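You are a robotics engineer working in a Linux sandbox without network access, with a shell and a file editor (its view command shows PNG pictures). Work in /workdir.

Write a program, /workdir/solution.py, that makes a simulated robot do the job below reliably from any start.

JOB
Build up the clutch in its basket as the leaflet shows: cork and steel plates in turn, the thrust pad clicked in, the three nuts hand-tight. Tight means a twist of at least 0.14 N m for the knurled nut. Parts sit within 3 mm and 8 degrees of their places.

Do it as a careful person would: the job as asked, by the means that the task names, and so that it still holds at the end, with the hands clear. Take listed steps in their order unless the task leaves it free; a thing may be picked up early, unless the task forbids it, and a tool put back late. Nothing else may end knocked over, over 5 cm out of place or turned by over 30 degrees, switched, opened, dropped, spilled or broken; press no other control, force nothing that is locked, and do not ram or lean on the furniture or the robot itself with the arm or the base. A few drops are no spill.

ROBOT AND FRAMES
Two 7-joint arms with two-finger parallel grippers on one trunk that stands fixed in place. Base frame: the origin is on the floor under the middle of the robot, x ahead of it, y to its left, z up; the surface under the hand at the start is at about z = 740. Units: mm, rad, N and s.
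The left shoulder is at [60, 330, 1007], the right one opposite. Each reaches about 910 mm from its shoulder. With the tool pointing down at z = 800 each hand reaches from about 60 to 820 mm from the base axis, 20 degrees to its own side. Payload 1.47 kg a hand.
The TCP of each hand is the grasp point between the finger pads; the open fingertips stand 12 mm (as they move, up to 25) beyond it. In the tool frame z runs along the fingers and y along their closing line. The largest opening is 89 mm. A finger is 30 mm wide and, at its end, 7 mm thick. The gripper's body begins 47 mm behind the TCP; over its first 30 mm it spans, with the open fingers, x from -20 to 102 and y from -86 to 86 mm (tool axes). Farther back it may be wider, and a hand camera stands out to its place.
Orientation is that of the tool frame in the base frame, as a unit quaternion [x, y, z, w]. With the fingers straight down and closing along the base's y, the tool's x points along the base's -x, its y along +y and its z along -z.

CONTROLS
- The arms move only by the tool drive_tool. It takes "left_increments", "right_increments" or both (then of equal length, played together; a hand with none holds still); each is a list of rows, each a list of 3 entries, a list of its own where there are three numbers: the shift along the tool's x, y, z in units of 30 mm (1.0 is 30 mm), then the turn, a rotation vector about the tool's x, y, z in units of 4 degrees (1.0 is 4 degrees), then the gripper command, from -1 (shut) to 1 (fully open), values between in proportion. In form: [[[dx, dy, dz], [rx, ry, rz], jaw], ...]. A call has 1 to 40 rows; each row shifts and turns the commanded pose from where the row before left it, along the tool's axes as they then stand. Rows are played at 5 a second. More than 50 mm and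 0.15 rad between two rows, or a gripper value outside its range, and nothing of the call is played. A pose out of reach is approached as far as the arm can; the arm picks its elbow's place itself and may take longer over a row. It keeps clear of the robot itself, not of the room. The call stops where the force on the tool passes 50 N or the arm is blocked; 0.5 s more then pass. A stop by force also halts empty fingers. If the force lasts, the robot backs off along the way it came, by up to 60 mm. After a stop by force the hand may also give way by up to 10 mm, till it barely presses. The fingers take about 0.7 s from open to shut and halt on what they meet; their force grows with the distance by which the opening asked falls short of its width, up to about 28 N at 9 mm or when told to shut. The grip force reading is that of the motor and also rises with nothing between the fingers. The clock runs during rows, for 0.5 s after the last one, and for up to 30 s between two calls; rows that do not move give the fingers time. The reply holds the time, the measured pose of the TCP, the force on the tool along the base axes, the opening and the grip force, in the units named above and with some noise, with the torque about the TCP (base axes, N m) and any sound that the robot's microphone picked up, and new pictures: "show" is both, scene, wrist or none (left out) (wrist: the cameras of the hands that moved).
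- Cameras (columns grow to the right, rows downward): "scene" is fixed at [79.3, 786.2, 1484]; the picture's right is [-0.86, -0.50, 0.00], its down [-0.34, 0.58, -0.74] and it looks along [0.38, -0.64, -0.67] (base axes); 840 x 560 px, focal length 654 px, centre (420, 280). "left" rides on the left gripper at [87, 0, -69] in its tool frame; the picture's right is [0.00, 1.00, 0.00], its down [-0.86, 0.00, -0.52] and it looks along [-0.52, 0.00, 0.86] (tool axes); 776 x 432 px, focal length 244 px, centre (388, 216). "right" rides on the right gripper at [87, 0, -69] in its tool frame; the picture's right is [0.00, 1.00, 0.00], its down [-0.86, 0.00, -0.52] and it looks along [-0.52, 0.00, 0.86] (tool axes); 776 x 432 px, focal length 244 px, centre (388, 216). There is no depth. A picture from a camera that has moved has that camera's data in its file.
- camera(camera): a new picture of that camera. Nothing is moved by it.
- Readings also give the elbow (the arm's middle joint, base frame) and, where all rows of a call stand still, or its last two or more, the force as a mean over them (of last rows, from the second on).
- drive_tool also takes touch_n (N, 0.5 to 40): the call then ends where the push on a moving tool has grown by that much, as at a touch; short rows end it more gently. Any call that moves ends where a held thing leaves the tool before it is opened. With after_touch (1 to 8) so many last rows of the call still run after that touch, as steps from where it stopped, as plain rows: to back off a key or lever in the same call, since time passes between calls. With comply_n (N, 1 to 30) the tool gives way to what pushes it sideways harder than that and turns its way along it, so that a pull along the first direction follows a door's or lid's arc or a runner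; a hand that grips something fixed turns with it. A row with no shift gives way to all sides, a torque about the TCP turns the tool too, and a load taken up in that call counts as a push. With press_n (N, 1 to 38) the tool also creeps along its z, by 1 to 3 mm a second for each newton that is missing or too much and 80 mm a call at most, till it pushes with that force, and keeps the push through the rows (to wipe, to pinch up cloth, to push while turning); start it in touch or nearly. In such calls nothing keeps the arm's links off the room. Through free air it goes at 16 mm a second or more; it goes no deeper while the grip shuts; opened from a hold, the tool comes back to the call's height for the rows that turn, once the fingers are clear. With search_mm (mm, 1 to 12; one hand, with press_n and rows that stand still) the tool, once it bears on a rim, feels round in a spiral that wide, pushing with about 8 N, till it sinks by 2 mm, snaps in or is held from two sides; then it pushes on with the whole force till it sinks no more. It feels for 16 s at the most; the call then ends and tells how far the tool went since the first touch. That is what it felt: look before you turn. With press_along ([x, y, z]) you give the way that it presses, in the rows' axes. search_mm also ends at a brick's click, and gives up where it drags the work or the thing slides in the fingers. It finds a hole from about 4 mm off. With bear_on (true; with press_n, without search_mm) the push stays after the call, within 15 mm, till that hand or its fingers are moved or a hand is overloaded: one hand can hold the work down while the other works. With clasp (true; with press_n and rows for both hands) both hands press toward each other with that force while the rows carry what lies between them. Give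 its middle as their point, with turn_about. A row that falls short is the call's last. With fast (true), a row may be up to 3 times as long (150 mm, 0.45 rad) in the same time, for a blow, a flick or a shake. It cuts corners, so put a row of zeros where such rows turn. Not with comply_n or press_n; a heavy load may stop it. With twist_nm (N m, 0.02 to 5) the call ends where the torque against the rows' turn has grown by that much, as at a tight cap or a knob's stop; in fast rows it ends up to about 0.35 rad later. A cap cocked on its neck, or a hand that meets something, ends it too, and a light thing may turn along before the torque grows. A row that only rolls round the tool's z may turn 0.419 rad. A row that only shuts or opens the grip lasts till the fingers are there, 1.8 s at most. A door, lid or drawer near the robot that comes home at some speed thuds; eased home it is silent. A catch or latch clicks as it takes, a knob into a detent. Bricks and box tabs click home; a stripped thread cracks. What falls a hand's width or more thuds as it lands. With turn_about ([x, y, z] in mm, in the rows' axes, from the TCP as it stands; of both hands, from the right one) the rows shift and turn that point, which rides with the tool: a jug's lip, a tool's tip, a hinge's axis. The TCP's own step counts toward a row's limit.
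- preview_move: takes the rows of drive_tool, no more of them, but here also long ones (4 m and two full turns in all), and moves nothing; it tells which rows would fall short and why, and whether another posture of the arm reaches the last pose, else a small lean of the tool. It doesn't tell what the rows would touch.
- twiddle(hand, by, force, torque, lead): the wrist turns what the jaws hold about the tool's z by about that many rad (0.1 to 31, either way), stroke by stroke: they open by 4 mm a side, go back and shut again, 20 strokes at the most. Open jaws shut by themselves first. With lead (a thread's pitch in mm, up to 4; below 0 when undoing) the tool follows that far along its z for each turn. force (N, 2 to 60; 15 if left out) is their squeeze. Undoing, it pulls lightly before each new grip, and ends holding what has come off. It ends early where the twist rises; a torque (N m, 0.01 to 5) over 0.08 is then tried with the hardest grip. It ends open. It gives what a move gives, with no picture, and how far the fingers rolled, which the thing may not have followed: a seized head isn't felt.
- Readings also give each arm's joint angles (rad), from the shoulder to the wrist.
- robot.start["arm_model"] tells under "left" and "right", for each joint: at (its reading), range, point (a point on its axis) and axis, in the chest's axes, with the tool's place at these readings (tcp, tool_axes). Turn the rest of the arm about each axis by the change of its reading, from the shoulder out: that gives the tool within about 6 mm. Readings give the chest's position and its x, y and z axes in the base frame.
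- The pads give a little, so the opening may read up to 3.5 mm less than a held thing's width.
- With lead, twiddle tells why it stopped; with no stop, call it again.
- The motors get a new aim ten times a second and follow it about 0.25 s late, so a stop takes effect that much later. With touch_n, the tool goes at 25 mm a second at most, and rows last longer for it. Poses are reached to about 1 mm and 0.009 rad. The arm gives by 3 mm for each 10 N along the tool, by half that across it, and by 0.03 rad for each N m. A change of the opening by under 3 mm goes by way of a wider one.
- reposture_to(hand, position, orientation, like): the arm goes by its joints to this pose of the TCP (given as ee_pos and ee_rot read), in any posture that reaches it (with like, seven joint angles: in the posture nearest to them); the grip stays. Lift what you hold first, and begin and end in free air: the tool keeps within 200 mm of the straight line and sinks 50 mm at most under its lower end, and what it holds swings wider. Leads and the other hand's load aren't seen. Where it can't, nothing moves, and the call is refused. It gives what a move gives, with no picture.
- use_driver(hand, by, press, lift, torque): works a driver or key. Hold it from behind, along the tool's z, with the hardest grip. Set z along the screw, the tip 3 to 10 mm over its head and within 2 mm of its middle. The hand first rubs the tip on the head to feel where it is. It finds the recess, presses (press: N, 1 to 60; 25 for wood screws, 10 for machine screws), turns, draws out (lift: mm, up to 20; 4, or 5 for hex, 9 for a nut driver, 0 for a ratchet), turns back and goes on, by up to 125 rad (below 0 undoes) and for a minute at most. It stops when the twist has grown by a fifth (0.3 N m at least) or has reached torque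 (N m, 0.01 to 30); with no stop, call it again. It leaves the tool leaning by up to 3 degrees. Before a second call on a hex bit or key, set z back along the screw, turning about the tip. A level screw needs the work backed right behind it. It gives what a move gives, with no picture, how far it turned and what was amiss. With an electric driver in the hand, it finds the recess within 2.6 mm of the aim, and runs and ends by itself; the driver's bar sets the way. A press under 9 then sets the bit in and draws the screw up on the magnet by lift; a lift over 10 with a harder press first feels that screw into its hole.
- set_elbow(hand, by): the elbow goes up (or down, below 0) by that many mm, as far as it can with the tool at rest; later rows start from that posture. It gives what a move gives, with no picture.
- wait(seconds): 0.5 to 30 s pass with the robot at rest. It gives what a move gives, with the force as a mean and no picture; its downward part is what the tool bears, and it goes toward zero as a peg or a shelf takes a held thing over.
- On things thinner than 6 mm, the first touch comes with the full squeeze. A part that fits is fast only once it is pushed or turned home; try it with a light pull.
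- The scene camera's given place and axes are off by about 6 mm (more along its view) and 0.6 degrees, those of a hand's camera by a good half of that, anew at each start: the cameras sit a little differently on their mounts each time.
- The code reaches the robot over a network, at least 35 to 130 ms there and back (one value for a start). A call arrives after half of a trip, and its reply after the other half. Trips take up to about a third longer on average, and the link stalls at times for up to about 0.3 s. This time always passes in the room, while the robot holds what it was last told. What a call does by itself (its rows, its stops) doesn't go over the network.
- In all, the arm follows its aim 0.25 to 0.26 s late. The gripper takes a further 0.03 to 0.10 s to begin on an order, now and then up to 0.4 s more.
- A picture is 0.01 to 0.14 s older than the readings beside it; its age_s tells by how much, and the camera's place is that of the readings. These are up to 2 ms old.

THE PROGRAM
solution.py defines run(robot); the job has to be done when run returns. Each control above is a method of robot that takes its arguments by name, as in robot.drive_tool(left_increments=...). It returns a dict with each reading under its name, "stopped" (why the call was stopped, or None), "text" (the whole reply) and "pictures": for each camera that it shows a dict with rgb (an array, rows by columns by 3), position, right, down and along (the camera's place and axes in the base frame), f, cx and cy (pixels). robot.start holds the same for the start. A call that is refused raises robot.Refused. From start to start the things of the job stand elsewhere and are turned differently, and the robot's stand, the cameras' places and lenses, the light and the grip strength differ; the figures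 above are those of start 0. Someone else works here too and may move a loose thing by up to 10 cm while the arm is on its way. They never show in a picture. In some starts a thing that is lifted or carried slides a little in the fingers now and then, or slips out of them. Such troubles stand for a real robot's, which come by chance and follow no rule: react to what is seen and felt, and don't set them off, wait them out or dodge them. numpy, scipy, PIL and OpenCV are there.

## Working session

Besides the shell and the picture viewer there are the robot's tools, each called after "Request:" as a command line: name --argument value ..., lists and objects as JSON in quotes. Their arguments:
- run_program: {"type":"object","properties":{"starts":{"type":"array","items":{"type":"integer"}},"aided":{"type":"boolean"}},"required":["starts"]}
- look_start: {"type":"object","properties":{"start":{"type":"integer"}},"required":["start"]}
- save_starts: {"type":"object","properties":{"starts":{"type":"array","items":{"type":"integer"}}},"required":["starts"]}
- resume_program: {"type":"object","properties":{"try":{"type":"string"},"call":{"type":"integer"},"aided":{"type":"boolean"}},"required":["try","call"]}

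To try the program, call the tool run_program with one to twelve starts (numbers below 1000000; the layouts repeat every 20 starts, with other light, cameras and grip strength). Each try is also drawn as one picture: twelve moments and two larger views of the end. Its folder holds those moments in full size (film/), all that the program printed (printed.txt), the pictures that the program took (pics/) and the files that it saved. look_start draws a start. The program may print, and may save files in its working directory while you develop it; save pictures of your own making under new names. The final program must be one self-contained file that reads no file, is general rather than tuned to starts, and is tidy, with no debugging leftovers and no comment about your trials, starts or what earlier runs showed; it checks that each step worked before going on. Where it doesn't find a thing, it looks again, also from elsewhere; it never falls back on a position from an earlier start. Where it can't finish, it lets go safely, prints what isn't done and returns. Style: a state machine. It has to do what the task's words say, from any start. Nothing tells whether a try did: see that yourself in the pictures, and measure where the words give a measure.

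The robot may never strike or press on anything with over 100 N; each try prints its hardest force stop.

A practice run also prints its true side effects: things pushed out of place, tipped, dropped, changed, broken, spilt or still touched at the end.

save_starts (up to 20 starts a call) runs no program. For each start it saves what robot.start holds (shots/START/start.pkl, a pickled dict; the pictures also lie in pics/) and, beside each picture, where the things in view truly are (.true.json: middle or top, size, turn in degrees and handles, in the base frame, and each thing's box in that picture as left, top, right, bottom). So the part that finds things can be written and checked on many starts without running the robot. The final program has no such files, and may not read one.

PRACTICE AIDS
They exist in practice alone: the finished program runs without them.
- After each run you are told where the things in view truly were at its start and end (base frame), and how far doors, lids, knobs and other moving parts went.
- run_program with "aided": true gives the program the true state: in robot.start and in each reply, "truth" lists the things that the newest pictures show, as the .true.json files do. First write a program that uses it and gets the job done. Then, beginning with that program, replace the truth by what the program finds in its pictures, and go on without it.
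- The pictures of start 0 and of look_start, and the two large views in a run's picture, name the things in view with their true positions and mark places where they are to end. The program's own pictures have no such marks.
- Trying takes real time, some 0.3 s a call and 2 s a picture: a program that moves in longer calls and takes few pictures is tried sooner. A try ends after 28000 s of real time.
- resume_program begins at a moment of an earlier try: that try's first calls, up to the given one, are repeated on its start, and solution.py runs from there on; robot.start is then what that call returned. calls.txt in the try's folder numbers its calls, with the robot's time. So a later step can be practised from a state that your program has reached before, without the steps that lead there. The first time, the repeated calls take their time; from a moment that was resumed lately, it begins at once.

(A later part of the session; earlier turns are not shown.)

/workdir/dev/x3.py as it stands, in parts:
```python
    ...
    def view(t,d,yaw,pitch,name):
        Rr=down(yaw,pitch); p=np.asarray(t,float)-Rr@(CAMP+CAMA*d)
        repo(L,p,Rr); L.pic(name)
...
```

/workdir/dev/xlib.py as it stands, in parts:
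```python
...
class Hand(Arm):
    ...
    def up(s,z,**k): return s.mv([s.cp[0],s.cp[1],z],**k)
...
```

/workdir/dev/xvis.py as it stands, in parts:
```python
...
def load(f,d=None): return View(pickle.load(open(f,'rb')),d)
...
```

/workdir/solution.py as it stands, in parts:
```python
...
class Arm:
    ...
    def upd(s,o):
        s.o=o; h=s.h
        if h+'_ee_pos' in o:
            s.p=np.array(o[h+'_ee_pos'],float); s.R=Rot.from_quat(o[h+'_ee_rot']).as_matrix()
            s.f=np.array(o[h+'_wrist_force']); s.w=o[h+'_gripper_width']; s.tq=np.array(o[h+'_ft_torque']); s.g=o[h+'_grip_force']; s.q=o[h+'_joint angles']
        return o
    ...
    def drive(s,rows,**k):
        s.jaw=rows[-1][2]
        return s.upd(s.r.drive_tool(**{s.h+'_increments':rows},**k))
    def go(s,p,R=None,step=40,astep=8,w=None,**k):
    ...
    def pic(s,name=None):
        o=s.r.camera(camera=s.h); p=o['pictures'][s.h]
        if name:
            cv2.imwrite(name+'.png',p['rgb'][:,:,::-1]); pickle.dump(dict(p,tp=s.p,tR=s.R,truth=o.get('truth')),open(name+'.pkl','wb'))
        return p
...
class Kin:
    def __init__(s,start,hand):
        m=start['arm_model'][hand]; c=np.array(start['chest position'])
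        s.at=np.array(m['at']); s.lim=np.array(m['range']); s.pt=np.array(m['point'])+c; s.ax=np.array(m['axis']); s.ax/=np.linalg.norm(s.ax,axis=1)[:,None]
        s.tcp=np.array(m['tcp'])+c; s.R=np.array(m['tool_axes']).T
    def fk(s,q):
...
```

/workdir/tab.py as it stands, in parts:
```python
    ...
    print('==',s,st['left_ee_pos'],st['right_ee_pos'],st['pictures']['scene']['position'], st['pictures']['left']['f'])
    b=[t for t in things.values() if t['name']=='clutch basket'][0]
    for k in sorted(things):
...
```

View /workdir/v/scenes.png

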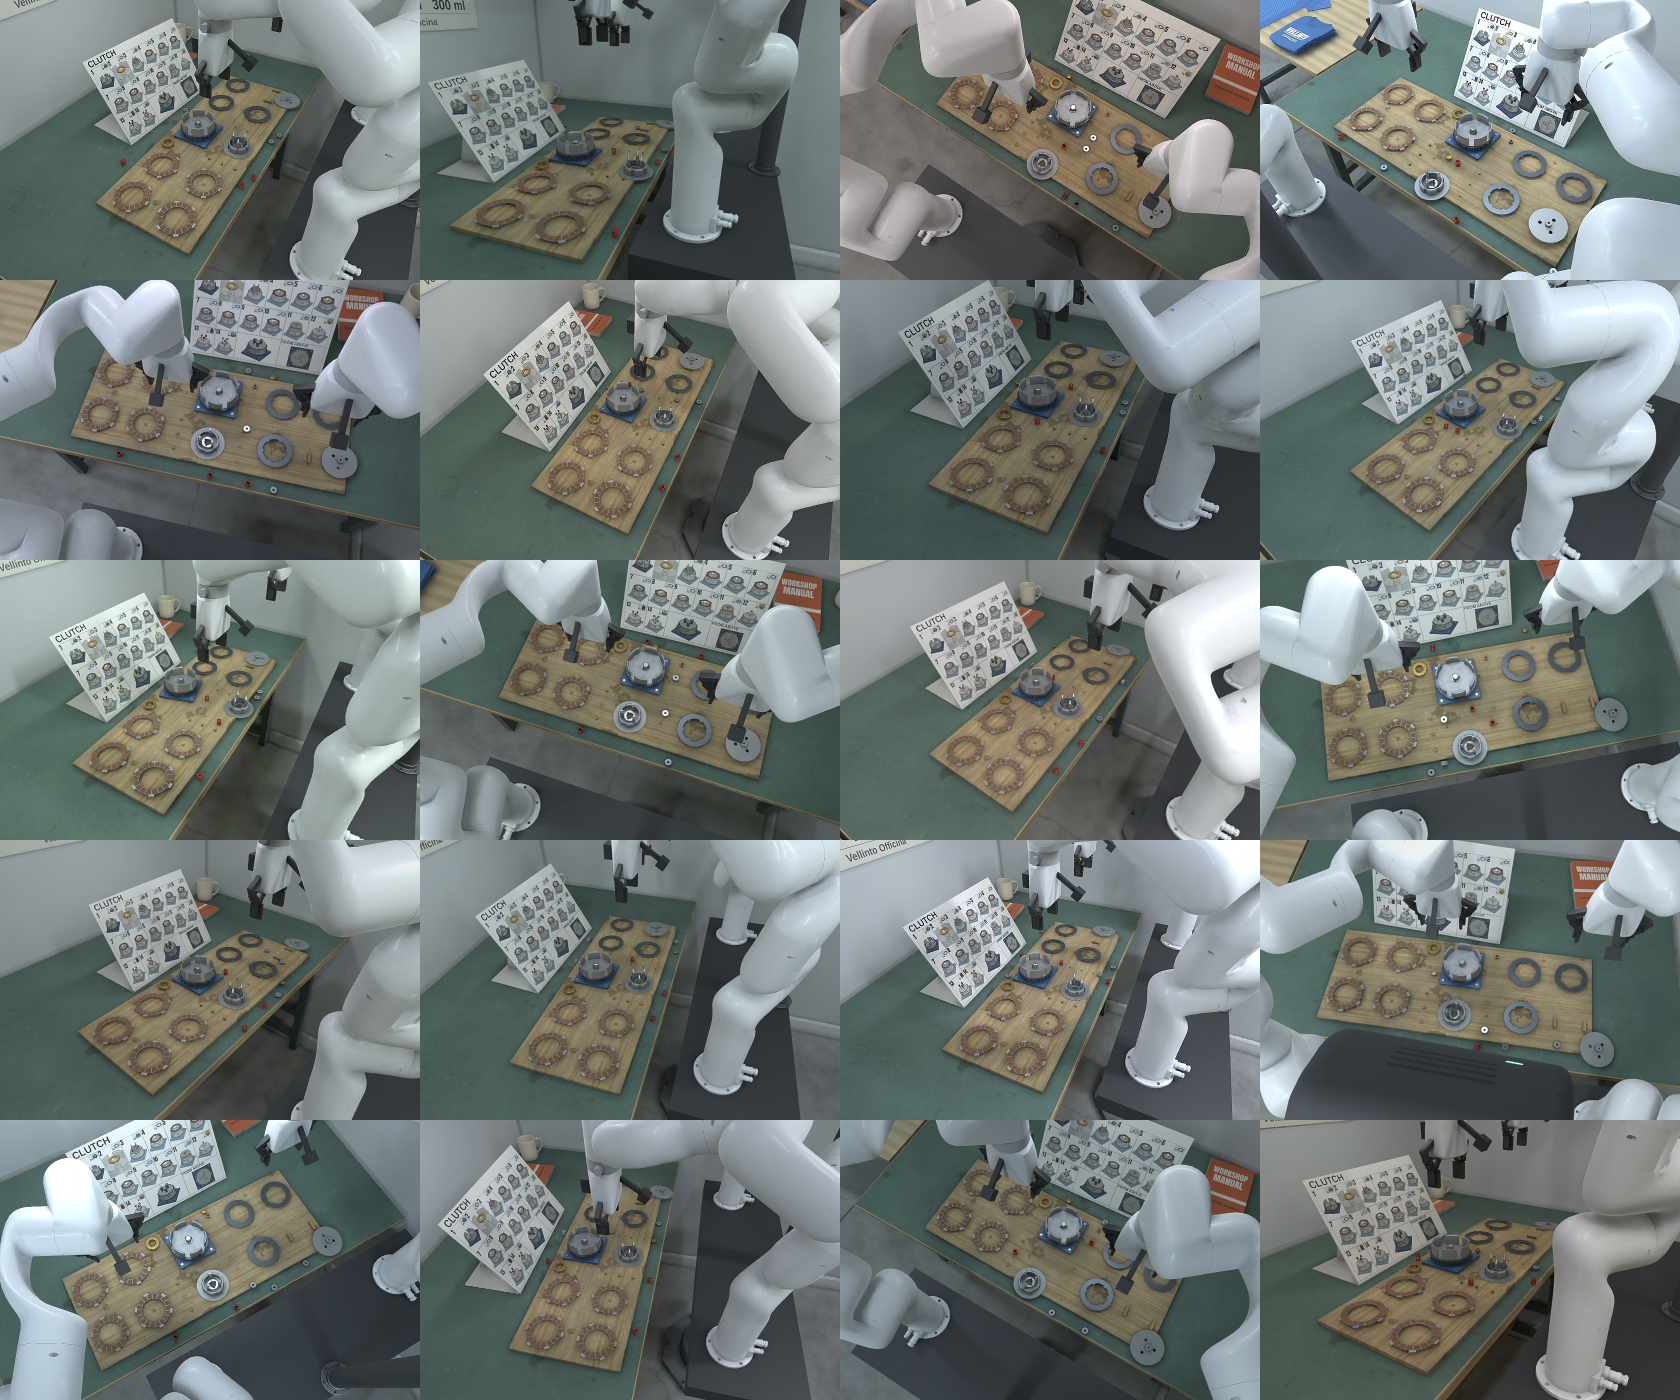

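```bash
mkdir -p /workdir/dev/src && cd /workdir/dev && cat > src/a_base.py <<'EOF'
"""Builds up the clutch in its basket as the leaflet shows.

The hand cameras find and measure every part. The left arm assembles; the right arm
brings over what the left cannot reach. Lengths are in mm, angles in degrees.
"""
import itertools
import math

import cv2
import numpy as np
from scipy.optimize import least_squares
from scipy.spatial.transform import Rotation

# ---------------------------------------------------------------- geometry

UP = np.array([0.0, 0.0, 1.0])
TOOL_DOWN = np.diag([-1.0, 1.0, -1.0])
CAMERA_IN_TOOL = np.array([87.0, 0.0, -69.0])
FULL_OPEN = 89.0


def turn(vector):
    """Rotation matrix of a rotation vector given in degrees."""
    return cv2.Rodrigues(np.radians(np.asarray(vector, float)))[0]


def turn_of(matrix):
    """Rotation vector, in degrees, of a rotation matrix."""
    return np.degrees(Rotation.from_matrix(matrix).as_rotvec())


def spin(angle):
    return turn([0, 0, angle])


def tool_down(yaw, lean=0.0):
    """Tool axes with the camera on the side yaw + 180; lean swings the fingertips toward yaw."""
    return spin(yaw) @ turn([0, -lean, 0]) @ TOOL_DOWN


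def heading(angle):
    return np.array([math.cos(math.radians(angle)), math.sin(math.radians(angle)), 0.0])


def bearing(vector):
    return math.degrees(math.atan2(vector[1], vector[0]))


def wrap(angle, period=360.0):
    return (angle + period / 2) % period - period / 2


def at_height(point, z):
    return np.array([point[0], point[1], z], float)


def apart(a, b):
    """Distance on the level."""
    return math.hypot(a[0] - b[0], a[1] - b[1])


def unit(vector):
    return vector / np.linalg.norm(vector, axis=-1, keepdims=True)


def tip_length(width):
    """How far the fingertips stand beyond the TCP at this opening."""
    return math.sqrt(55 ** 2 - (width / 2 - 9) ** 2) - 29.8


class Trouble(Exception):
    """A step did not work as it should."""


# ---------------------------------------------------------------- arms


class Chain:
    """Kinematics of one arm, with the upper arm's roll kept at zero so that the elbow stays in."""

    def __init__(self, start, side):
        model = start["arm_model"][side]
        chest, axes = np.array(start["chest position"]), np.array(start["chest axes"])
        self.readings = np.array(model["at"])
        self.limits = np.array(model["range"])
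        self.points = np.array(model["point"]) @ axes + chest
        self.axes = unit(np.array(model["axis"]) @ axes)
        self.tcp = np.array(model["tcp"]) @ axes + chest
        self.tool = (np.array(model["tool_axes"]) @ axes).T
        self.shoulder = self.points[0]

    def forward(self, joints):
        rot, shift, points, axes = np.eye(3), np.zeros(3), [], []
        for point, axis, angle in zip(self.points, self.axes, joints - self.readings):
            points.append(rot @ point + shift)
            axes.append(rot @ axis)
            rot = rot @ cv2.Rodrigues(axis * angle)[0]
            shift = points[-1] - rot @ point
        return rot @ self.tcp + shift, rot @ self.tool, np.array(points), np.array(axes)

    def solve(self, pos, rot, wrist=(0.0, 1.1)):
        """Joint angles for a pose, or None where it is out of easy reach."""
        swing = math.radians(bearing(pos - self.shoulder)) * self.axes[0][2]
        joints = np.array([swing, 0.3, 0.0, 1.5, *wrist, 0.0])
        _, first, _, axes = self.forward(joints)
        joints[6] = np.radians(turn_of(rot @ first.T)) @ axes[6]
        moving = [0, 1, 3, 4, 5, 6]
        for _ in range(30):
            now, now_rot, points, axes = self.forward(joints)
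            miss = np.r_[pos - now, 300 * np.radians(turn_of(rot @ now_rot.T))]
            if np.linalg.norm(miss) < 0.1:
                joints[[4, 6]] = wrap(joints[[4, 6]], 2 * math.pi)
                inside = (joints > self.limits[:, 0] + 0.1) & (joints < self.limits[:, 1] - 0.1)
                return joints if inside.all() and joints[3] < 2.45 else None
            slope = np.vstack([np.cross(axes, now - points).T, 300 * axes.T])[:, moving]
            step = np.linalg.solve(slope.T @ slope + 100 * np.eye(6), slope.T @ miss)
            joints[moving] += step * min(1.0, 0.5 / np.abs(step).max())
        return None


class Arm:
    """One arm: its latest readings, the pose it was told to hold, and its camera's calibration."""

    def __init__(self, robot, side):
        self.robot, self.side = robot, side
        self.chain = Chain(robot.start, side)
        self.read(robot.start)
        self.aim, self.aim_rot, self.opening = self.pos, self.rot, self.width
        self.mount = np.zeros(6)

    def read(self, reply):
        self.pos = np.array(reply[self.side + "_ee_pos"], float)
        self.rot = Rotation.from_quat(reply[self.side + "_ee_rot"]).as_matrix()
        self.force = np.array(reply[self.side + "_wrist_force"], float)
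        self.width = reply[self.side + "_gripper_width"]
        self.joints = np.array(reply[self.side + "_joint angles"], float)
        self.stopped, self.text = reply["stopped"], reply["text"]

    def row(self, shift=(0, 0, 0), roll=(0, 0, 0)):
        jaw = float(np.clip(2 * self.opening / FULL_OPEN - 1, -1, 1))
        return [[float(v) / 30 for v in shift], [float(v) / 4 for v in roll], jaw]

    def play(self, rows, **options):
        self.read(self.robot.drive_tool(**{self.side + "_increments": rows}, **options))

    def move(self, pos, rot=None, step=30.0, **options):
        """Goes along a straight line; tells whether it got to the end."""
        pos, rot = np.array(pos, float), self.aim_rot if rot is None else rot
        way, roll = pos - self.aim, turn_of(self.aim_rot.T @ rot)
        count = max(1, math.ceil(np.linalg.norm(way) / step), math.ceil(np.linalg.norm(roll) / 7))
        rows = [self.row((self.aim_rot @ turn(roll * i / count)).T @ way / count, roll / count)
                for i in range(count)]
        for first in range(0, count, 40):
            self.play(rows[first:first + 40], **options)
            if self.stopped:
                break
        if self.stopped and "row's line" in self.stopped:
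            self.aim = self.aim + unit(way) * ((self.pos - self.aim) @ unit(way))
        elif self.stopped:
            self.aim, self.aim_rot = self.pos, self.rot
        else:
            self.aim, self.aim_rot = pos, rot
        return not self.stopped

    def settle(self, pos, rot=None, within=0.4, tries=6):
        """Goes to a pose and trims away what the readings show to be left over."""
        self.move(pos, rot)
        for _ in range(tries):
            miss = self.pos - pos
            if self.stopped or (np.linalg.norm(miss[:2]) < within and abs(miss[2]) < 2 * within):
                break
            self.aim = self.aim + miss * (0.9 if np.linalg.norm(miss) > 1.5 else 0.65)
            self.move(pos)

    def reposture(self, pos, rot, joints):
        self.read(self.robot.reposture_to(
            hand=self.side, position=[float(v) for v in pos],
            orientation=Rotation.from_matrix(rot).as_quat().tolist(), like=joints.tolist()))
        self.aim, self.aim_rot = (self.pos, self.rot) if self.stopped else (np.array(pos, float), rot)

    def set_opening(self, opening, rows=1):
        self.opening = opening
        self.play([self.row()] * rows)

    def look(self):
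        return View(self.robot.camera(camera=self.side)["pictures"][self.side], self)

EOF
cat > dbg.py <<'EOF'


# ======================= dev only =======================
import pickle, os
class Logged:
    def __init__(s,r): s.r=r; s.start=r.start; s.Refused=r.Refused; s.n=0; s.f=open('log.txt','w'); s.truth=None
    def note(s,*a):
        s.f.write('# '+' '.join(str(np.round(x,2)) if isinstance(x,(np.ndarray,float)) else str(x) for x in a)+'\n'); s.f.flush()
    def __getattr__(s,name):
        def call(**k):
            try: o=getattr(s.r,name)(**k)
            except s.Refused as e:
                s.f.write(f'REFUSED {name} {e}\n'); s.f.flush(); raise
            s.n+=1; s.truth=o.get('truth')
            h='right' if ('right_increments' in k or 'right' in (k.get('hand'),k.get('camera'))) else 'left'
            kk={a:(len(b) if 'incr' in a else b) for a,b in k.items() if a not in('like','position','orientation')}
            line=f'{s.n} {name} {kk}'
            if h+'_ee_pos' in o and name!='camera':
                e=Rotation.from_matrix(Rotation.from_quat(o[h+'_ee_rot']).as_matrix()@TOOL_DOWN.T).as_euler('ZYX',degrees=True).round(1)+0
                line+=f" t{o['t']} p{o[h+'_ee_pos']} ypr{e.tolist()} f{o[h+'_wrist_force']} w{o[h+'_gripper_width']}"
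            ex=[l for l in o['text'].split('\n') if l.strip() and not l.startswith(('left_','right_','chest','t:','left joints','right joints','hardest','stops so'))]
            ex=' | '.join(ex).replace("the force on the tool changed by as much as was asked; the commanded pose now lies on the row's line, as far along as the tool got",'TOUCH')
            s.f.write(line.replace("'",'').replace('_increments','').replace('drive_tool','drv').replace(', ',',')+(' | '+ex if name!='camera' and ex else '')+'\n'); s.f.flush()
            return o
        return call
def keep(view,name,truth=None):
    pickle.dump(dict(view.picture,tp=view.tool_pos,tR=view.tool_rot,w=view.opening,side=view.arm.side,mount=view.arm.mount,truth=truth),open(name+'.pkl','wb'))
_look=Arm.look
def look(self):
    v=_look(self); v.n=self.robot.n; keep(v,f'v{v.n:04d}',self.robot.truth); return v
Arm.look=look
EOF
cat > src/b_view.py <<'EOF'

# ---------------------------------------------------------------- pictures


class View:
    """A hand camera's picture together with the place it was taken from."""

    def __init__(self, picture, arm):
        self.picture, self.arm = picture, arm
        self.tool_pos, self.tool_rot, self.opening = arm.pos, arm.rot, arm.width
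        self.focal = picture["f"]
        self.middle = np.array([picture["cx"], picture["cy"]]) - 0.5
        self.rgb = picture["rgb"]
        self.remount(arm.mount)

    def remount(self, mount):
        """Corrects the camera's given place by a shift and a turn in its own axes."""
        axes = np.array([self.picture[name] for name in ("right", "down", "along")], float).T
        self.place = self.picture["position"] + axes @ mount[:3]
        self.axes = axes @ turn(mount[3:])

    def project(self, points):
        local = (points - self.place) @ self.axes
        return local[..., :2] / np.maximum(local[..., 2:], 1.0) * self.focal + self.middle

EOF
cat > s1.py <<'EOF'
def run(robot):
    robot=Logged(robot)
    L=Arm(robot,'left'); R=Arm(robot,'right')
    B=[t for t in robot.start['truth']['things'] if t['name']=='clutch basket'][0]['centre'] if isinstance(robot.start['truth'],dict) else [t for t in robot.start['truth'] if t['name']=='clutch basket'][0]['centre']
    def go(A,p):
        p=np.array(p,float); d=p-A.chain.shoulder; r=np.hypot(*d[:2])
        if r>670: p[:2]=A.chain.shoulder[:2]+d[:2]*670/r
        az=bearing(d); yaw=0
        if A is L and az>-14: yaw=az+14
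        if A is R and az<14: yaw=az-14
        q=A.chain.solve(p,tool_down(yaw))
        if q is None: print('no',p); return
        A.reposture(p,tool_down(yaw),q); robot.note(q,A.joints); return True
    go(R,R.pos); go(R,[300,-330,1000]); go(L,[330,330,1000])
    xs=[270,(270+B[0]+90)/2,B[0]+90]
    for A,ys in ((R,[-290,-70]),(L,[130,330,530])):
        for i,y in enumerate(ys):
            for x in xs[::1 if i%2==0 else -1]:
                if go(A,[x,y,925]): A.look()
        if A is R: go(R,[280,-330,1000])
EOF
cat > mk.sh <<'EOF'
#!/bin/bash
# mk.sh [extra dev file]: builds solution.py
cd /workdir/dev; if [ -z "$1" ]; then cat src/*.py > ../solution.py; else cat src/*.py dbg.py $1 > ../solution.py; fi; python3 -m py_compile ../solution.py
EOF
chmod +x mk.sh; ./mk.sh s1.py; cd ..; python3 - <<'EOF'
import pickle,time,numpy as np
from solution import *
s=pickle.load(open('shots/0/start.pkl','rb')); c=Chain(s,'left')
for z in (770,850,925):
  for r in (150,200,250,400,600,650,680,700,720):
    t=time.time(); q=c.solve(np.array([60+r,330,z],float),tool_down(90)); print(z,r,None if q is None else q.round(2),round(time.time()-t,4))
EOF
```

```text
770 150 None 0.0023
770 200 None 0.0012
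770 250 None 0.0012
770 400 None 0.001
770 600 [ 0.    0.68  0.    1.66 -0.    0.8  -1.57] 0.001
770 650 [ 0.    0.85  0.    1.37 -0.    0.92 -1.57] 0.0011
770 680 [ 0.    0.97  0.    1.15 -0.    1.02 -1.57] 0.001
770 700 [ 0.    1.08  0.    0.95 -0.    1.11 -1.57] 0.001
770 720 [ 0.    1.25  0.    0.64 -0.    1.25 -1.57] 0.0012
850 150 None 0.0013
850 200 None 0.0011
850 250 None 0.0011
850 400 None 0.001
850 600 [ 0.    0.55  0.    1.62 -0.    0.96 -1.57] 0.0008
850 650 [ 0.    0.73  0.    1.32 -0.    1.08 -1.57] 0.0008
850 680 [ 0.    0.87  0.    1.09 -0.    1.18 -1.57] 0.001
850 700 [ 0.    0.99  0.    0.88 -0.    1.27 -1.57] 0.001
850 720 None 0.0053
925 150 None 0.0014
925 200 None 0.0012
925 250 None 0.0012
925 400 [ 0.   -0.18  0.    2.36 -0.    0.96 -1.57] 0.0008
925 600 [ 0.    0.47  0.    1.52 -0.    1.14 -1.57] 0.0009
925 650 [ 0.    0.68  0.    1.2  -0.    1.26 -1.57] 0.0009
925 680 [ 0.    0.84  0.    0.93 -0.    1.37 -1.57] 0.0011
925 700 [ 0.    1.03  0.    0.6  -0.    1.51 -1.57] 0.0012
925 720 None 0.0056
```

```bash
cd /workdir/dev && sed -i 's/joints\[3\] < 2.45/joints[3] > 0.75/' src/a_base.py && ./mk.sh s1.py; cd ..; python3 - <<'EOF'
import pickle,time,numpy as np
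from solution import *
s=pickle.load(open('shots/0/start.pkl','rb')); c=Chain(s,'left')
for z in (770,850,925):
  for r in (120,150,175,200,250,400):
    t=time.time(); q=c.solve(np.array([60+r,330,z],float),tool_down(90)); print(z,r,None if q is None else q.round(2),round(time.time()-t,4))
EOF
```

```text
770 120 None 0.0062
770 150 None 0.0014
770 175 None 0.0014
770 200 None 0.0012
770 250 [ 0.   -0.28  0.    3.02 -0.    0.39 -1.57] 0.0012
770 400 [ 0.    0.17  0.    2.51 -0.    0.47 -1.57] 0.0011
850 120 None 0.0014
850 150 None 0.0013
850 175 None 0.0013
850 200 None 0.0011
850 250 [ 0.   -0.62  0.    2.95 -0.    0.81 -1.57] 0.0012
850 400 [ 0.   -0.05  0.    2.46 -0.    0.72 -1.57] 0.001
925 120 [ 0.   -1.54  0.    3.03  0.    1.65 -1.57] 0.0013
925 150 [ 0.   -1.34  0.    3.    0.    1.48 -1.57] 0.0014
925 175 [ 0.   -1.19  0.    2.96  0.    1.37 -1.57] 0.0012
925 200 [ 0.   -1.04  0.    2.91  0.    1.26 -1.57] 0.0012
925 250 [ 0.   -0.77  0.    2.8   0.    1.11 -1.57] 0.0012
925 400 [ 0.   -0.18  0.    2.36 -0.    0.96 -1.57] 0.0008
```

Request:
run_program --starts '[20,21]' --aided true

```text
start 20: the program ran to its end; ended at 38 s after 34 calls; force stops 0; side effects: none; picture: runs/011_start20/film.png
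truly, at the start (base frame, mm): clutch basket middle [550.0, 70.0, 784.0], turned -90.0 degrees; thrust washer middle [608.0, 170.0, 762.0], turned -90.0 degrees; clutch hub middle [398.0, 70.0, 781.0], turned -70.0 degrees; cork plate middle [415.0, 260.0, 761.0], turned -60.0 degrees; steel plate middle [415.0, -120.0, 761.0], turned -78.0 degrees; cork plate middle [565.0, 260.0, 761.0], turned -63.0 degrees; steel plate middle [565.0, -120.0, 761.0], turned -107.0 degrees; cork plate middle [415.0, 400.0, 761.0], turned -57.0 degrees; steel plate middle [565.0, -260.0, 761.0], turned -40.0 degrees; cork plate middle [565.0, 400.0, 761.0], turned -61.0 degrees; pressure plate middle [352.0, -258.0, 761.0], turned 90.0 degrees; clutch spring middle [319.0, 208.0, 750.0], turned 61.0 degrees; clutch spring middle [302.0, 162.0, 750.0], turned 92.0 degrees; clutch spring middle [684.0, 306.0, 750.0], turned -84.0 degrees; thrust pad middle [562.0, -18.0, 759.0], turned -122.0 degrees; knurled nut middle [668.0, -25.0, 745.0], turned 133.0 degrees
truly, at the end (base frame, mm): clutch basket middle [550.0, 70.0, 784.0], turned -90.0 degrees; thrust washer middle [608.0, 170.0, 762.0], turned -90.0 degrees; clutch hub middle [398.0, 70.0, 781.0], turned -70.0 degrees; cork plate middle [415.0, 260.0, 761.0], turned -60.0 degrees; steel plate middle [415.0, -120.0, 761.0], turned -78.0 degrees; cork plate middle [565.0, 260.0, 761.0], turned -63.0 degrees; steel plate middle [565.0, -120.0, 761.0], turned -107.0 degrees; cork plate middle [415.0, 400.0, 761.0], turned -57.0 degrees; steel plate middle [565.0, -260.0, 761.0], turned -40.0 degrees; cork plate middle [565.0, 400.0, 761.0], turned -61.0 degrees; pressure plate middle [352.0, -258.0, 761.0], turned 90.0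 degrees; clutch spring middle [684.0, 306.0, 750.0], turned -84.0 degrees; thrust pad middle [562.0, -18.0, 759.0], turned -122.0 degrees; knurled nut middle [668.0, -25.0, 745.0], turned 133.0 degrees; knurled nut middle [317.0, -17.0, 745.0], turned 165.0 degrees; knurled nut middle [305.0, -61.0, 745.0], turned -134.0 degrees

start 21: the program ran to its end; ended at 32 s after 34 calls; force stops 0; side effects: none; picture: runs/011_start21/film.png
truly, at the start (base frame, mm): clutch basket middle [450.0, 120.0, 784.0], turned -90.0 degrees; thrust washer middle [508.0, 220.0, 762.0], turned -90.0 degrees; clutch hub middle [245.0, 158.0, 781.0], turned -26.0 degrees; cork plate middle [315.0, 310.0, 761.0], turned -60.0 degrees; steel plate middle [315.0, -70.0, 761.0], turned -78.0 degrees; cork plate middle [465.0, 310.0, 761.0], turned -63.0 degrees; steel plate middle [465.0, -70.0, 761.0], turned -107.0 degrees; cork plate middle [315.0, 450.0, 761.0], turned -57.0 degrees; steel plate middle [465.0, -210.0, 761.0], turned -40.0 degrees; cork plate middle [465.0, 450.0, 761.0], turned -61.0 degrees; pressure plate middle [247.0, -271.0, 758.0], turned 69.0 degrees; clutch spring middle [205.0, 70.0, 750.0], turned 149.0 degrees; clutch spring middle [205.0, 422.0, 750.0], turned 179.0 degrees; clutch spring middle [347.0, 64.0, 762.0], turned 53.0 degrees; thrust pad middle [574.0, 15.0, 747.0], turned -129.0 degrees; knurled nut middle [204.0, -28.0, 745.0], turned 141.0 degrees
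truly, at the end (base frame, mm): clutch basket middle [450.0, 120.0, 784.0], turned -90.0 degrees; thrust washer middle [508.0, 220.0, 762.0], turned -90.0 degrees; clutch hub middle [245.0, 158.0, 781.0], turned -26.0 degrees; cork plate middle [315.0, 310.0, 761.0], turned -60.0 degrees; steel plate middle [315.0, -70.0, 761.0], turned -78.0 degrees; cork plate middle [465.0, 310.0, 761.0], turned -63.0 degrees; steel plate middle [465.0, -70.0, 761.0], turned -107.0 degrees; cork plate middle [315.0, 450.0, 761.0], turned -57.0 degrees; steel plate middle [465.0, -210.0, 761.0], turned -40.0 degrees; cork plate middle [465.0, 450.0, 761.0], turned -61.0 degrees; pressure plate middle [247.0, -271.0, 758.0], turned 69.0 degrees; clutch spring middle [205.0, 70.0, 750.0], turned 149.0 degrees; clutch spring middle [205.0, 422.0, 750.0], turned 179.0 degrees; clutch spring middle [347.0, 64.0, 762.0], turned 53.0 degrees; thrust pad middle [574.0, 15.0, 747.0], turned -129.0 degrees; knurled nut middle [204.0, -28.0, 745.0], turned 141.0 degrees
```

```bash
cd /workdir/dev && cat > dv.py <<'EOF'
import sys,glob,pickle,types,importlib.util,os,time
import numpy as np, cv2
src=''.join(open(f).read() for f in sorted(glob.glob('/workdir/dev/src/*.py')))
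open('/tmp/sol_src.py','w').write(src)
exec(compile(src,'/tmp/sol_src.py','exec'))
np.set_printoptions(suppress=True,linewidth=200,precision=2)
def load(f,mount=None,arms=None):
    p=pickle.load(open(f,'rb')); side=p.get('side','left')
    a=types.SimpleNamespace(pos=p['tp'],rot=p['tR'],width=p.get('w',88.9),side=side,mount=np.array(p.get('mount',np.zeros(6)) if mount is None else mount,float))
    v=View(p,a); v.truth=p.get('truth'); v.name=os.path.basename(f)[:-4]; return v
def mont(ims,cols,f='/workdir/v/a.png'):
    H=max(i.shape[0] for i in ims); W=max(i.shape[1] for i in ims)
    ims=[cv2.copyMakeBorder(i,0,H-i.shape[0]+2,0,W-i.shape[1]+2,0) for i in ims]
    while len(ims)%cols: ims.append(np.zeros_like(ims[0]))
    cv2.imwrite(f,np.vstack([np.hstack(ims[i:i+cols]) for i in range(0,len(ims),cols)]))
def bgr(v): return np.ascontiguousarray(v.rgb[:,:,::-1])
def label(im,t): cv2.putText(im,str(t),(3,12),0,0.42,(0,255,255),1); return im
def crop(v,c,half=60,sc=3,pts=None,text=None,gamma=1.0):
    u0=v.project(np.array(c,float)); M=np.array([[sc,0,half*sc-sc*u0[0]],[0,sc,half*sc-sc*u0[1]]])
    im=cv2.warpAffine(bgr(v),M,(int(2*half*sc),int(2*half*sc)),flags=cv2.INTER_CUBIC)
    if gamma!=1: im=(255*(im/255.)**gamma).astype(np.uint8)
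    if pts is not None:
        for u in v.project(pts):
            q=(u-u0)*sc+half*sc; cv2.circle(im,(int(q[0]*16),int(q[1]*16)),8,(0,255,0),-1,cv2.LINE_AA,4)
    return label(im,v.name if text is None else text)
EOF
python3 - <<'EOF'
from dv import *
V=[load(f) for f in sorted(glob.glob('../runs/011_start21/v*.pkl'))]
print(V[0].truth if not isinstance(V[0].truth,list) else V[0].truth[:2])
mont([label(cv2.resize(bgr(v),None,fx=.66,fy=.66,interpolation=cv2.INTER_AREA),v.tool_pos.round()) for v in V],3)
EOF
cat ../runs/011_start21/log.txt | cut -c1-200 | head -30
```

```text
[{'name': 'clutch basket', 'centre': [450.0, 120.0, 784.0], 'size': [124.0, 124.0, 64.0], 'yaw': -90.0, 'tilt': 0, 'foot_top_z': [752.0, 816.0]}, {'name': 'thrust washer', 'centre': [508.0, 220.0, 762.0], 'size': [42.0, 42.0, 4.0], 'yaw': -90.0, 'tilt': 0, 'foot_top_z': [760.0, 764.0]}]
1 reposture_to {hand: right} t0.8 p[450.3,-107.6,1032.5] ypr[0.0,0.0,0.0] f[-0.2,0.2,-1.0] w88.8
# [ 0.52 -0.1   0.    1.96  0.    1.28 -2.62] [ 0.55 -0.1  -0.03  1.96 -0.    1.28 -2.62]
2 reposture_to {hand: right} t2.5 p[299.4,-330.6,999.6] ypr[-13.9,-0.1,0.0] f[-0.5,0.6,0.2] w88.8
# [ 0.   -0.86  0.    2.63  0.    1.37 -2.9 ] [ 0.01 -0.86 -0.    2.63 -0.    1.37 -2.9 ]
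3 reposture_to {hand: left} t4.7 p[329.8,329.6,1000.1] ypr[14.0,-0.1,0.2] f[-0.3,-0.1,0.3] w88.9
# [-0.   -0.73  0.    2.56  0.    1.31 -2.9 ] [ 0.04 -0.74 -0.03  2.56 -0.02  1.31 -2.87]
4 reposture_to {hand: right} t5.7 p[270.3,-289.8,925.0] ypr[-3.2,0.2,-0.1] f[0.3,0.2,0.3] w88.8
# [ 0.19 -0.96  0.    2.89  0.    1.22 -2.9 ] [ 0.23 -0.96 -0.03  2.88 -0.03  1.22 -2.87]
5 camera {camera: right}
6 reposture_to {hand: right} t7.5 p[405.5,-289.3,925.3] ypr[-7.3,0.0,0.1] f[-0.3,0.6,0.4] w88.8
# [ 0.12 -0.37  0.    2.53  0.    0.98 -2.9 ] [ 0.12 -0.36  0.    2.53  0.    0.98 -2.9 ]
7 camera {camera: right}
8 reposture_to {hand: right} t9.7 p[539.5,-290.3,925.1] ypr[-9.1,0.1,0.1] f[0.1,-0.3,-0.4] w88.8
# [ 0.08  0.08  0.    2.07  0.    0.99 -2.9 ] [ 0.1   0.08 -0.02  2.07  0.    0.99 -2.9 ]
9 camera {camera: right}
10 reposture_to {hand: right} t11.0 p[539.2,-69.0,924.5] ypr[-0.3,-0.1,-0.1] f[0.4,-0.1,-0.7] w88.8
# [ 0.5   0.29  0.    1.8   0.    1.06 -2.65] [ 0.47  0.29  0.04  1.8  -0.02  1.05 -2.63]
11 camera {camera: right}
12 reposture_to {hand: right} t13.2 p[405.2,-69.5,925.4] ypr[0.2,-0.1,-0.1] f[0.6,0.0,-0.1] w88.8
# [ 0.65 -0.07  0.    2.25  0.    0.96 -2.5 ] [ 0.53 -0.08  0.12  2.25  0.01  0.97 -2.5 ]
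13 camera {camera: right}
14 reposture_to {hand: right} t14.5 p[269.8,-69.8,925.5] ypr[0.2,-0.3,-0.1] f[0.5,-0.2,-0.9] w88.8
# [ 0.89 -0.41  0.    2.57  0.    0.99 -2.25] [ 0.88 -0.42  0.01  2.57 -0.    0.98 -2.25]
15 camera {camera: right}
16 reposture_to {hand: right} t16.5 p[280.5,-330.2,1000.6] ypr[-14.0,0.2,0.3] f[0.5,-0.4,0.1] w88.8
# [ 0.   -0.94  0.    2.66  0.    1.42 -2.9 ] [-0.   -0.94 -0.    2.66  0.    1.42 -2.9 ]
17 reposture_to {hand: left} t18.1 p[270.0,130.1,924.5] ypr[0.2,-0.1,0.3] f[-1.1,0.0,0.2] w88.9
# [ 0.76 -0.59  0.    2.7   0.    1.04 -2.38] [ 0.78 -0.59 -0.01  2.7  -0.01  1.04 -2.37]
18 camera {camera: left}
19 reposture_to {hand: left} t20.2 p[404.6,129.6,925.1] ypr[-0.2,0.2,0.1] f[-0.6,1.0,-0.4] w88.9
```

View /workdir/v/a.png

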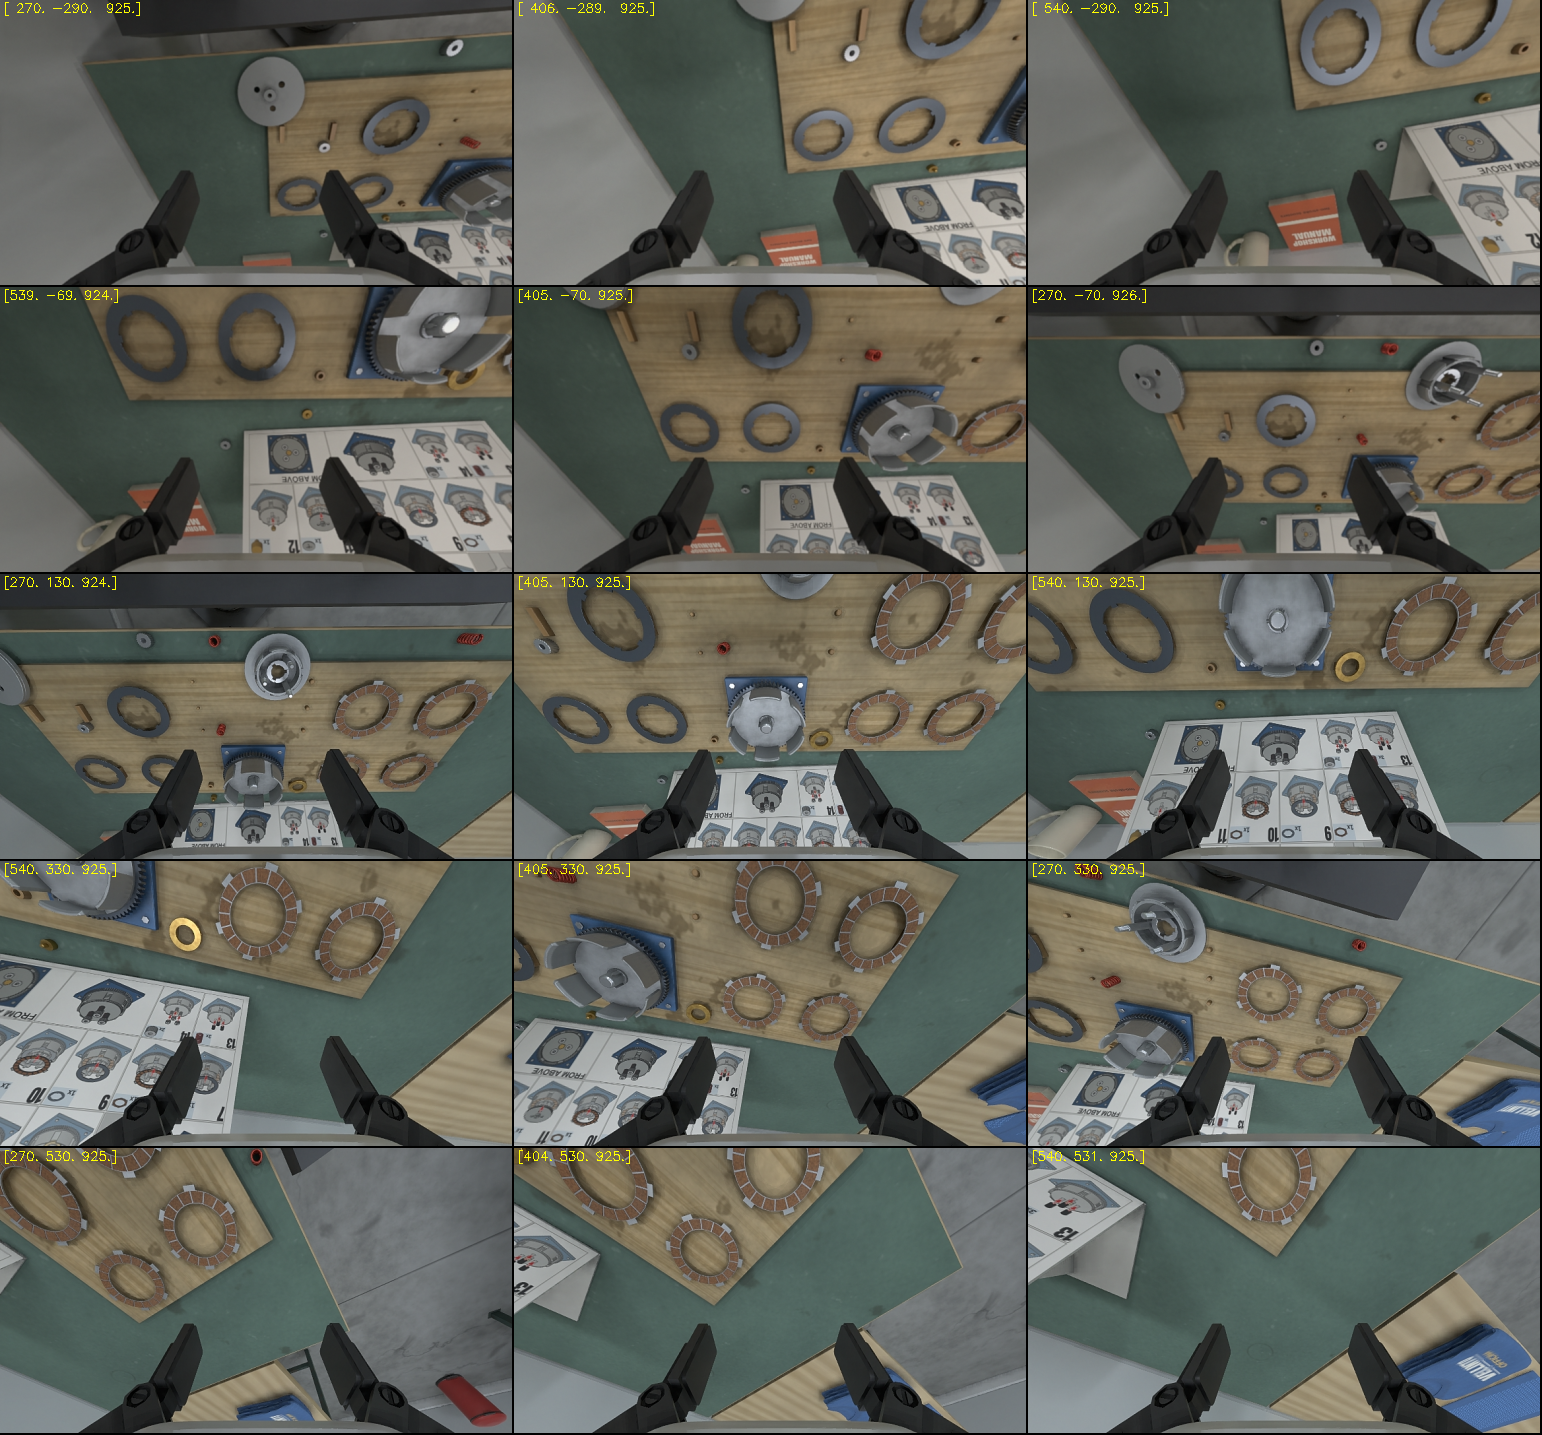

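```bash
cd /workdir/dev && cat > src/e_room.py <<'EOF'

# ---------------------------------------------------------------- keeping clear


def block(xs, ys, zs, gap=10.0):
    """Points that fill a box."""
    lines = [np.linspace(a, b, math.ceil(abs(b - a) / gap) + 1) for a, b in (xs, ys, zs)]
    return np.stack(np.meshgrid(*lines), -1).reshape(-1, 3)


def finger_shape(opening):
    """Points on one finger and its linkage, in the tool frame."""
    half, tip = opening / 2, tip_length(opening)
    return [block((-15, 15), (half, half + 7), (tip - 17, tip), 7.5),
            block((-10, 10), (half, half + 13), (tip - 33, tip - 17)),
            block((-15, 15), (half, half + 28), (tip - 55, tip - 33), 15),
            block((-15, 15), (half, half + 42), (-60, -47), 15)]


def hand_shape(opening):
    finger = np.vstack(finger_shape(opening))
    return np.vstack([finger, finger * [1, -1, 1],
                      block((-20, 20), (-50, 50), (-77, -47), 20),
                      block((62, 104), (-24, 24), (-95, -47), 16),
                      block((-42, 42), (-55, 55), (-260, -77), 45)])


class Room:
    """What the hands must keep clear of: the table, the leaflet behind, and things standing up."""

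    def __init__(self):
        self.table = 740.0
        self.back = 2000.0
        self.posts = []

    def clearance(self, points, floor=None):
        """The least room between these points and anything known."""
        height = points[:, 2] - self.table
        least = min(points[:, 2].min() - (self.table + 24 if floor is None else floor),
                    (0.87 * (self.back - points[:, 0]) + 0.45 * height).min())
        for centre, radius, top in self.posts:
            beside = np.hypot(*(points[:, :2] - centre[:2]).T) - radius
            least = min(least, np.maximum(beside, points[:, 2] - top).min())
        return least

    def fits(self, arm, pos, rot, margin=8.0):
        return self.clearance(arm.shape() @ rot.T + pos) >= margin

    def route(self, arm, pos, rot):
        """The lowest clear way to a pose: a rise, a swing by the joints and a descent."""
        shape = arm.shape()
        for level in (0, 830, 860, 890, 920, 960, 1000):
            start, end = at_height(arm.aim, max(arm.aim[2], level)), at_height(pos, max(pos[2], level))
            first = arm.joints if start[2] == arm.aim[2] else arm.chain.solve(start, arm.aim_rot, arm.joints[4:6])
            last = arm.chain.reach(end, rot)
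            if first is None or last is None:
                continue
            poses = (arm.chain.forward(joints)[:2] for joints in np.linspace(first, last, 25))
            if all(self.clearance(shape @ r.T + p) >= 6 for p, r in poses):
                return start, end, last
        return None

    def travel(self, arm, pos, rot):
        route = self.route(arm, pos, rot)
        if route is None:
            raise Trouble("no clear way for the %s arm" % arm.side)
        start, end, joints = route
        if start[2] > arm.aim[2]:
            arm.move(start)
        arm.reposture(end, rot, joints)
        if arm.stopped or (end[2] > pos[2] and not arm.move(pos)):
            raise Trouble("the %s arm was stopped on its way" % arm.side)


def vantage(target, rot, distance):
    """The TCP's place from which the camera sees the target well, clear of the fingers."""
    return target - rot @ (CAMERA_IN_TOOL + distance * np.array([-0.36, 0, 1]))

EOF
python3 - <<'EOF'
import re
f='src/a_base.py'; s=open(f).read()
s=s.replace('''        return None


class Arm:''','''        return None

    def reach(self, pos, rot):
        """Like solve, but also tries the wrist bent sideways for a tool that leans far."""
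        for wrist in [(0.0, 1.1)] + [(1.2, 1.5), (-1.2, 1.5)] * int(rot[2, 2] > -0.8):
            joints = self.solve(pos, rot, wrist)
            if joints is not None:
                return joints
        return None


class Arm:''')
s=s.replace('''        self.mount = np.zeros(6)
''','''        self.mount = np.zeros(6)
        self.load = np.zeros((0, 3))

    def shape(self):
        """Points on the hand and on what it holds, in the tool frame."""
        return np.vstack([hand_shape(self.width), self.load])
''')
open(f,'w').write(s)
EOF
cat > s2.py <<'EOF'
def run(robot):
    robot=Logged(robot)
    L=Arm(robot,'left'); R=Arm(robot,'right'); room=Room(); T={}
    def note(tr):
        for t in tr or []: T[(t['name'],tuple(t['centre']))]=t
    note(robot.start['truth'])
    B=[t for t in T.values() if t['name']=='clutch basket'][0]['centre']
    room.back=round(B[0]/50-0.1)*50+150
    def go(A,p):
        p=np.array(p,float); d=p-A.chain.shoulder; r=np.hypot(*d[:2])
        if r>670: p[:2]=A.chain.shoulder[:2]+d[:2]*670/r
        az=bearing(d); yaw=0
        if A is L and az>-14: yaw=az+14
        if A is R and az<14: yaw=az-14
        q=A.chain.solve(p,tool_down(yaw))
        if q is None: print('no',p); return
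        A.reposture(p,tool_down(yaw),q); return True
    park={'right':[280,-370,1000],'left':[280,420,1000]}
    go(R,R.pos); go(R,park['right']); go(L,park['left'])
    xs=[270,(270+B[0]+90)/2,B[0]+90]; index=[]
    for A,ys in ((R,[-290,-70]),(L,[130,330,500])):
        for i,y in enumerate(ys):
            for x in xs[::1 if i%2==0 else -1]:
                if go(A,[x,y,925]): index.append(('survey',None,[A.look().n])); note(robot.truth)
        go(A,park[A.side])
    for t in T.values():
        room.posts.append((np.array(t['centre']),65 if 'basket' in t['name'] else t['size'][0]/2,t['foot_top_z'][1]))
    def see(A,c,yaw,h,lean=0):
        for dy in (0,20,-20,40,-40):
            rot=tool_down(yaw+dy,lean)
            for d in (h,h+25,h+50,h+80):
                p=vantage(c,rot,d)
                if room.fits(A,p,rot) and room.route(A,p,rot):
                    try: room.travel(A,p,rot)
                    except (Trouble,robot.Refused) as e: print('fail',e); continue
                    return [A.look().n]
        return []
    steel=min([t for t in T.values() if t['name']=='steel plate'],key=lambda t:t['centre'][0])
    for A in (R,L):
        sg=1 if A is L else -1
        c=np.array(steel['centre']); az=bearing(c-A.chain.shoulder); n=[]
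        for yaw,h,lean in ((30,140,0),(30,150,28),(90,230,0),(150,140,0),(150,160,-28),(210,230,0),(270,140,0),(270,150,28)):
            n+=see(A,c,az+sg*yaw,h,lean)
        index.append(('cal',steel,n))
        seen=set()
        for t in sorted(T.values(),key=lambda t:t['centre'][1]):
            c=np.array(t['centre']); left=apart(c,L.chain.shoulder)<660 and c[1]>-160 and apart(c,L.chain.shoulder)>100
            if left!=(A is L) or t is steel or (t['name'] in seen and 'plate' in t['name']): continue
            seen.add(t['name'])
            if 'basket' in t['name']: c=c+[0,0,25]
            az=bearing(c-A.chain.shoulder); n=[]
            for yaw in (60,180,300): n+=see(A,c,az+sg*yaw,125 if t['size'][0]<50 else 145)
            index.append((t['name'],t,n))
        A.move(at_height(A.aim,max(A.aim[2],890))); go(A,park[A.side])
    pickle.dump((index,list(T.values())),open('index.pkl','wb'))
    print([(a,len(n)) for a,t,n in index if a!='survey' and len(n)<3])
EOF
./mk.sh s2.py
```

```text
(no output)
```

Request:
run_program --starts '[27,35]' --aided true

```text
start 27: the program ran to its end; ended at 240 s after 156 calls; force stops 0; side effects: none; picture: runs/012_start27/film.png
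truly, at the start (base frame, mm): clutch basket middle [500.0, 70.0, 784.0], turned -90.0 degrees; thrust washer middle [558.0, 170.0, 762.0], turned -90.0 degrees; clutch hub middle [327.0, 44.0, 781.0], turned 169.0 degrees; cork plate middle [365.0, 260.0, 761.0], turned -60.0 degrees; steel plate middle [365.0, -120.0, 761.0], turned -78.0 degrees; cork plate middle [515.0, 260.0, 761.0], turned -63.0 degrees; steel plate middle [515.0, -120.0, 761.0], turned -107.0 degrees; cork plate middle [365.0, 400.0, 761.0], turned -57.0 degrees; steel plate middle [515.0, -260.0, 761.0], turned -40.0 degrees; cork plate middle [515.0, 400.0, 761.0], turned -61.0 degrees; pressure plate middle [370.0, -279.0, 763.0], turned 96.0 degrees; clutch spring middle [489.0, 162.0, 762.0], turned -152.0 degrees; clutch spring middle [603.0, 12.0, 750.0], turned 22.0 degrees; clutch spring middle [445.0, 157.0, 762.0], turned 171.0 degrees; thrust pad middle [632.0, -127.0, 751.0], turned -170.0 degrees; knurled nut middle [265.0, -74.0, 750.0], turned -82.0 degrees
truly, at the end (base frame, mm): clutch basket middle [500.0, 70.0, 784.0], turned -90.0 degrees; thrust washer middle [558.0, 170.0, 762.0], turned -90.0 degrees; clutch hub middle [327.0, 44.0, 781.0], turned 169.0 degrees; cork plate middle [365.0, 260.0, 761.0], turned -60.0 degrees; steel plate middle [365.0, -120.0, 761.0], turned -78.0 degrees; cork plate middle [515.0, 260.0, 761.0], turned -63.0 degrees; steel plate middle [515.0, -120.0, 761.0], turned -107.0 degrees; cork plate middle [365.0, 400.0, 761.0], turned -57.0 degrees; steel plate middle [515.0, -260.0, 761.0], turned -40.0 degrees; cork plate middle [515.0, 400.0, 761.0], turned -61.0 degrees; pressure plate middle [370.0, -279.0, 763.0], turned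 96.0 degrees; clutch spring middle [489.0, 162.0, 762.0], turned -152.0 degrees; clutch spring middle [603.0, 12.0, 750.0], turned 22.0 degrees; clutch spring middle [445.0, 157.0, 762.0], turned 171.0 degrees; thrust pad middle [632.0, -127.0, 751.0], turned -170.0 degrees; knurled nut middle [265.0, -74.0, 750.0], turned -82.0 degrees
[]

start 35: the program ran to its end; ended at 260 s after 166 calls; force stops 0; side effects: none; picture: runs/012_start35/film.png
truly, at the start (base frame, mm): clutch basket middle [458.0, 75.0, 784.0], turned -90.0 degrees; thrust washer middle [516.0, 175.0, 762.0], turned -90.0 degrees; clutch hub middle [306.0, 75.0, 781.0], turned -70.0 degrees; cork plate middle [323.0, 265.0, 761.0], turned -60.0 degrees; steel plate middle [323.0, -115.0, 761.0], turned -78.0 degrees; cork plate middle [473.0, 265.0, 761.0], turned -63.0 degrees; steel plate middle [473.0, -115.0, 761.0], turned -107.0 degrees; cork plate middle [324.0, 405.0, 761.0], turned -57.0 degrees; steel plate middle [473.0, -255.0, 761.0], turned -40.0 degrees; cork plate middle [474.0, 405.0, 761.0], turned -61.0 degrees; pressure plate middle [261.0, -333.0, 757.0], turned 138.0 degrees; clutch spring middle [207.0, 288.0, 750.0], turned -165.0 degrees; clutch spring middle [198.0, 8.0, 750.0], turned 111.0 degrees; clutch spring middle [223.0, -3.0, 747.0], turned -110.0 degrees; thrust pad middle [428.0, 158.0, 759.0], turned -2.0 degrees; knurled nut middle [270.0, -17.0, 757.0], turned -90.0 degrees
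truly, at the end (base frame, mm): clutch basket middle [458.0, 75.0, 784.0], turned -90.0 degrees; thrust washer middle [516.0, 175.0, 762.0], turned -90.0 degrees; clutch hub middle [306.0, 75.0, 781.0], turned -70.0 degrees; cork plate middle [323.0, 265.0, 761.0], turned -60.0 degrees; steel plate middle [323.0, -115.0, 761.0], turned -78.0 degrees; cork plate middle [473.0, 265.0, 761.0], turned -63.0 degrees; steel plate middle [473.0, -115.0, 761.0], turned -107.0 degrees; cork plate middle [324.0, 405.0, 761.0], turned -57.0 degrees; steel plate middle [473.0, -255.0, 761.0], turned -40.0 degrees; cork plate middle [474.0, 405.0, 761.0], turned -61.0 degrees; pressure plate middle [261.0, -333.0, 757.0], turned 138.0 degrees; clutch spring middle [207.0, 288.0, 750.0], turned -165.0 degrees; clutch spring middle [198.0, 8.0, 750.0], turned 111.0 degrees; clutch spring middle [223.0, -3.0, 747.0], turned -110.0 degrees; thrust pad middle [428.0, 158.0, 759.0], turned -2.0 degrees; knurled nut middle [270.0, -17.0, 757.0], turned -90.0 degrees
fail the right arm was stopped on its way
fail it found no way there; nothing moved
fail it found no way there; nothing moved
[]
```

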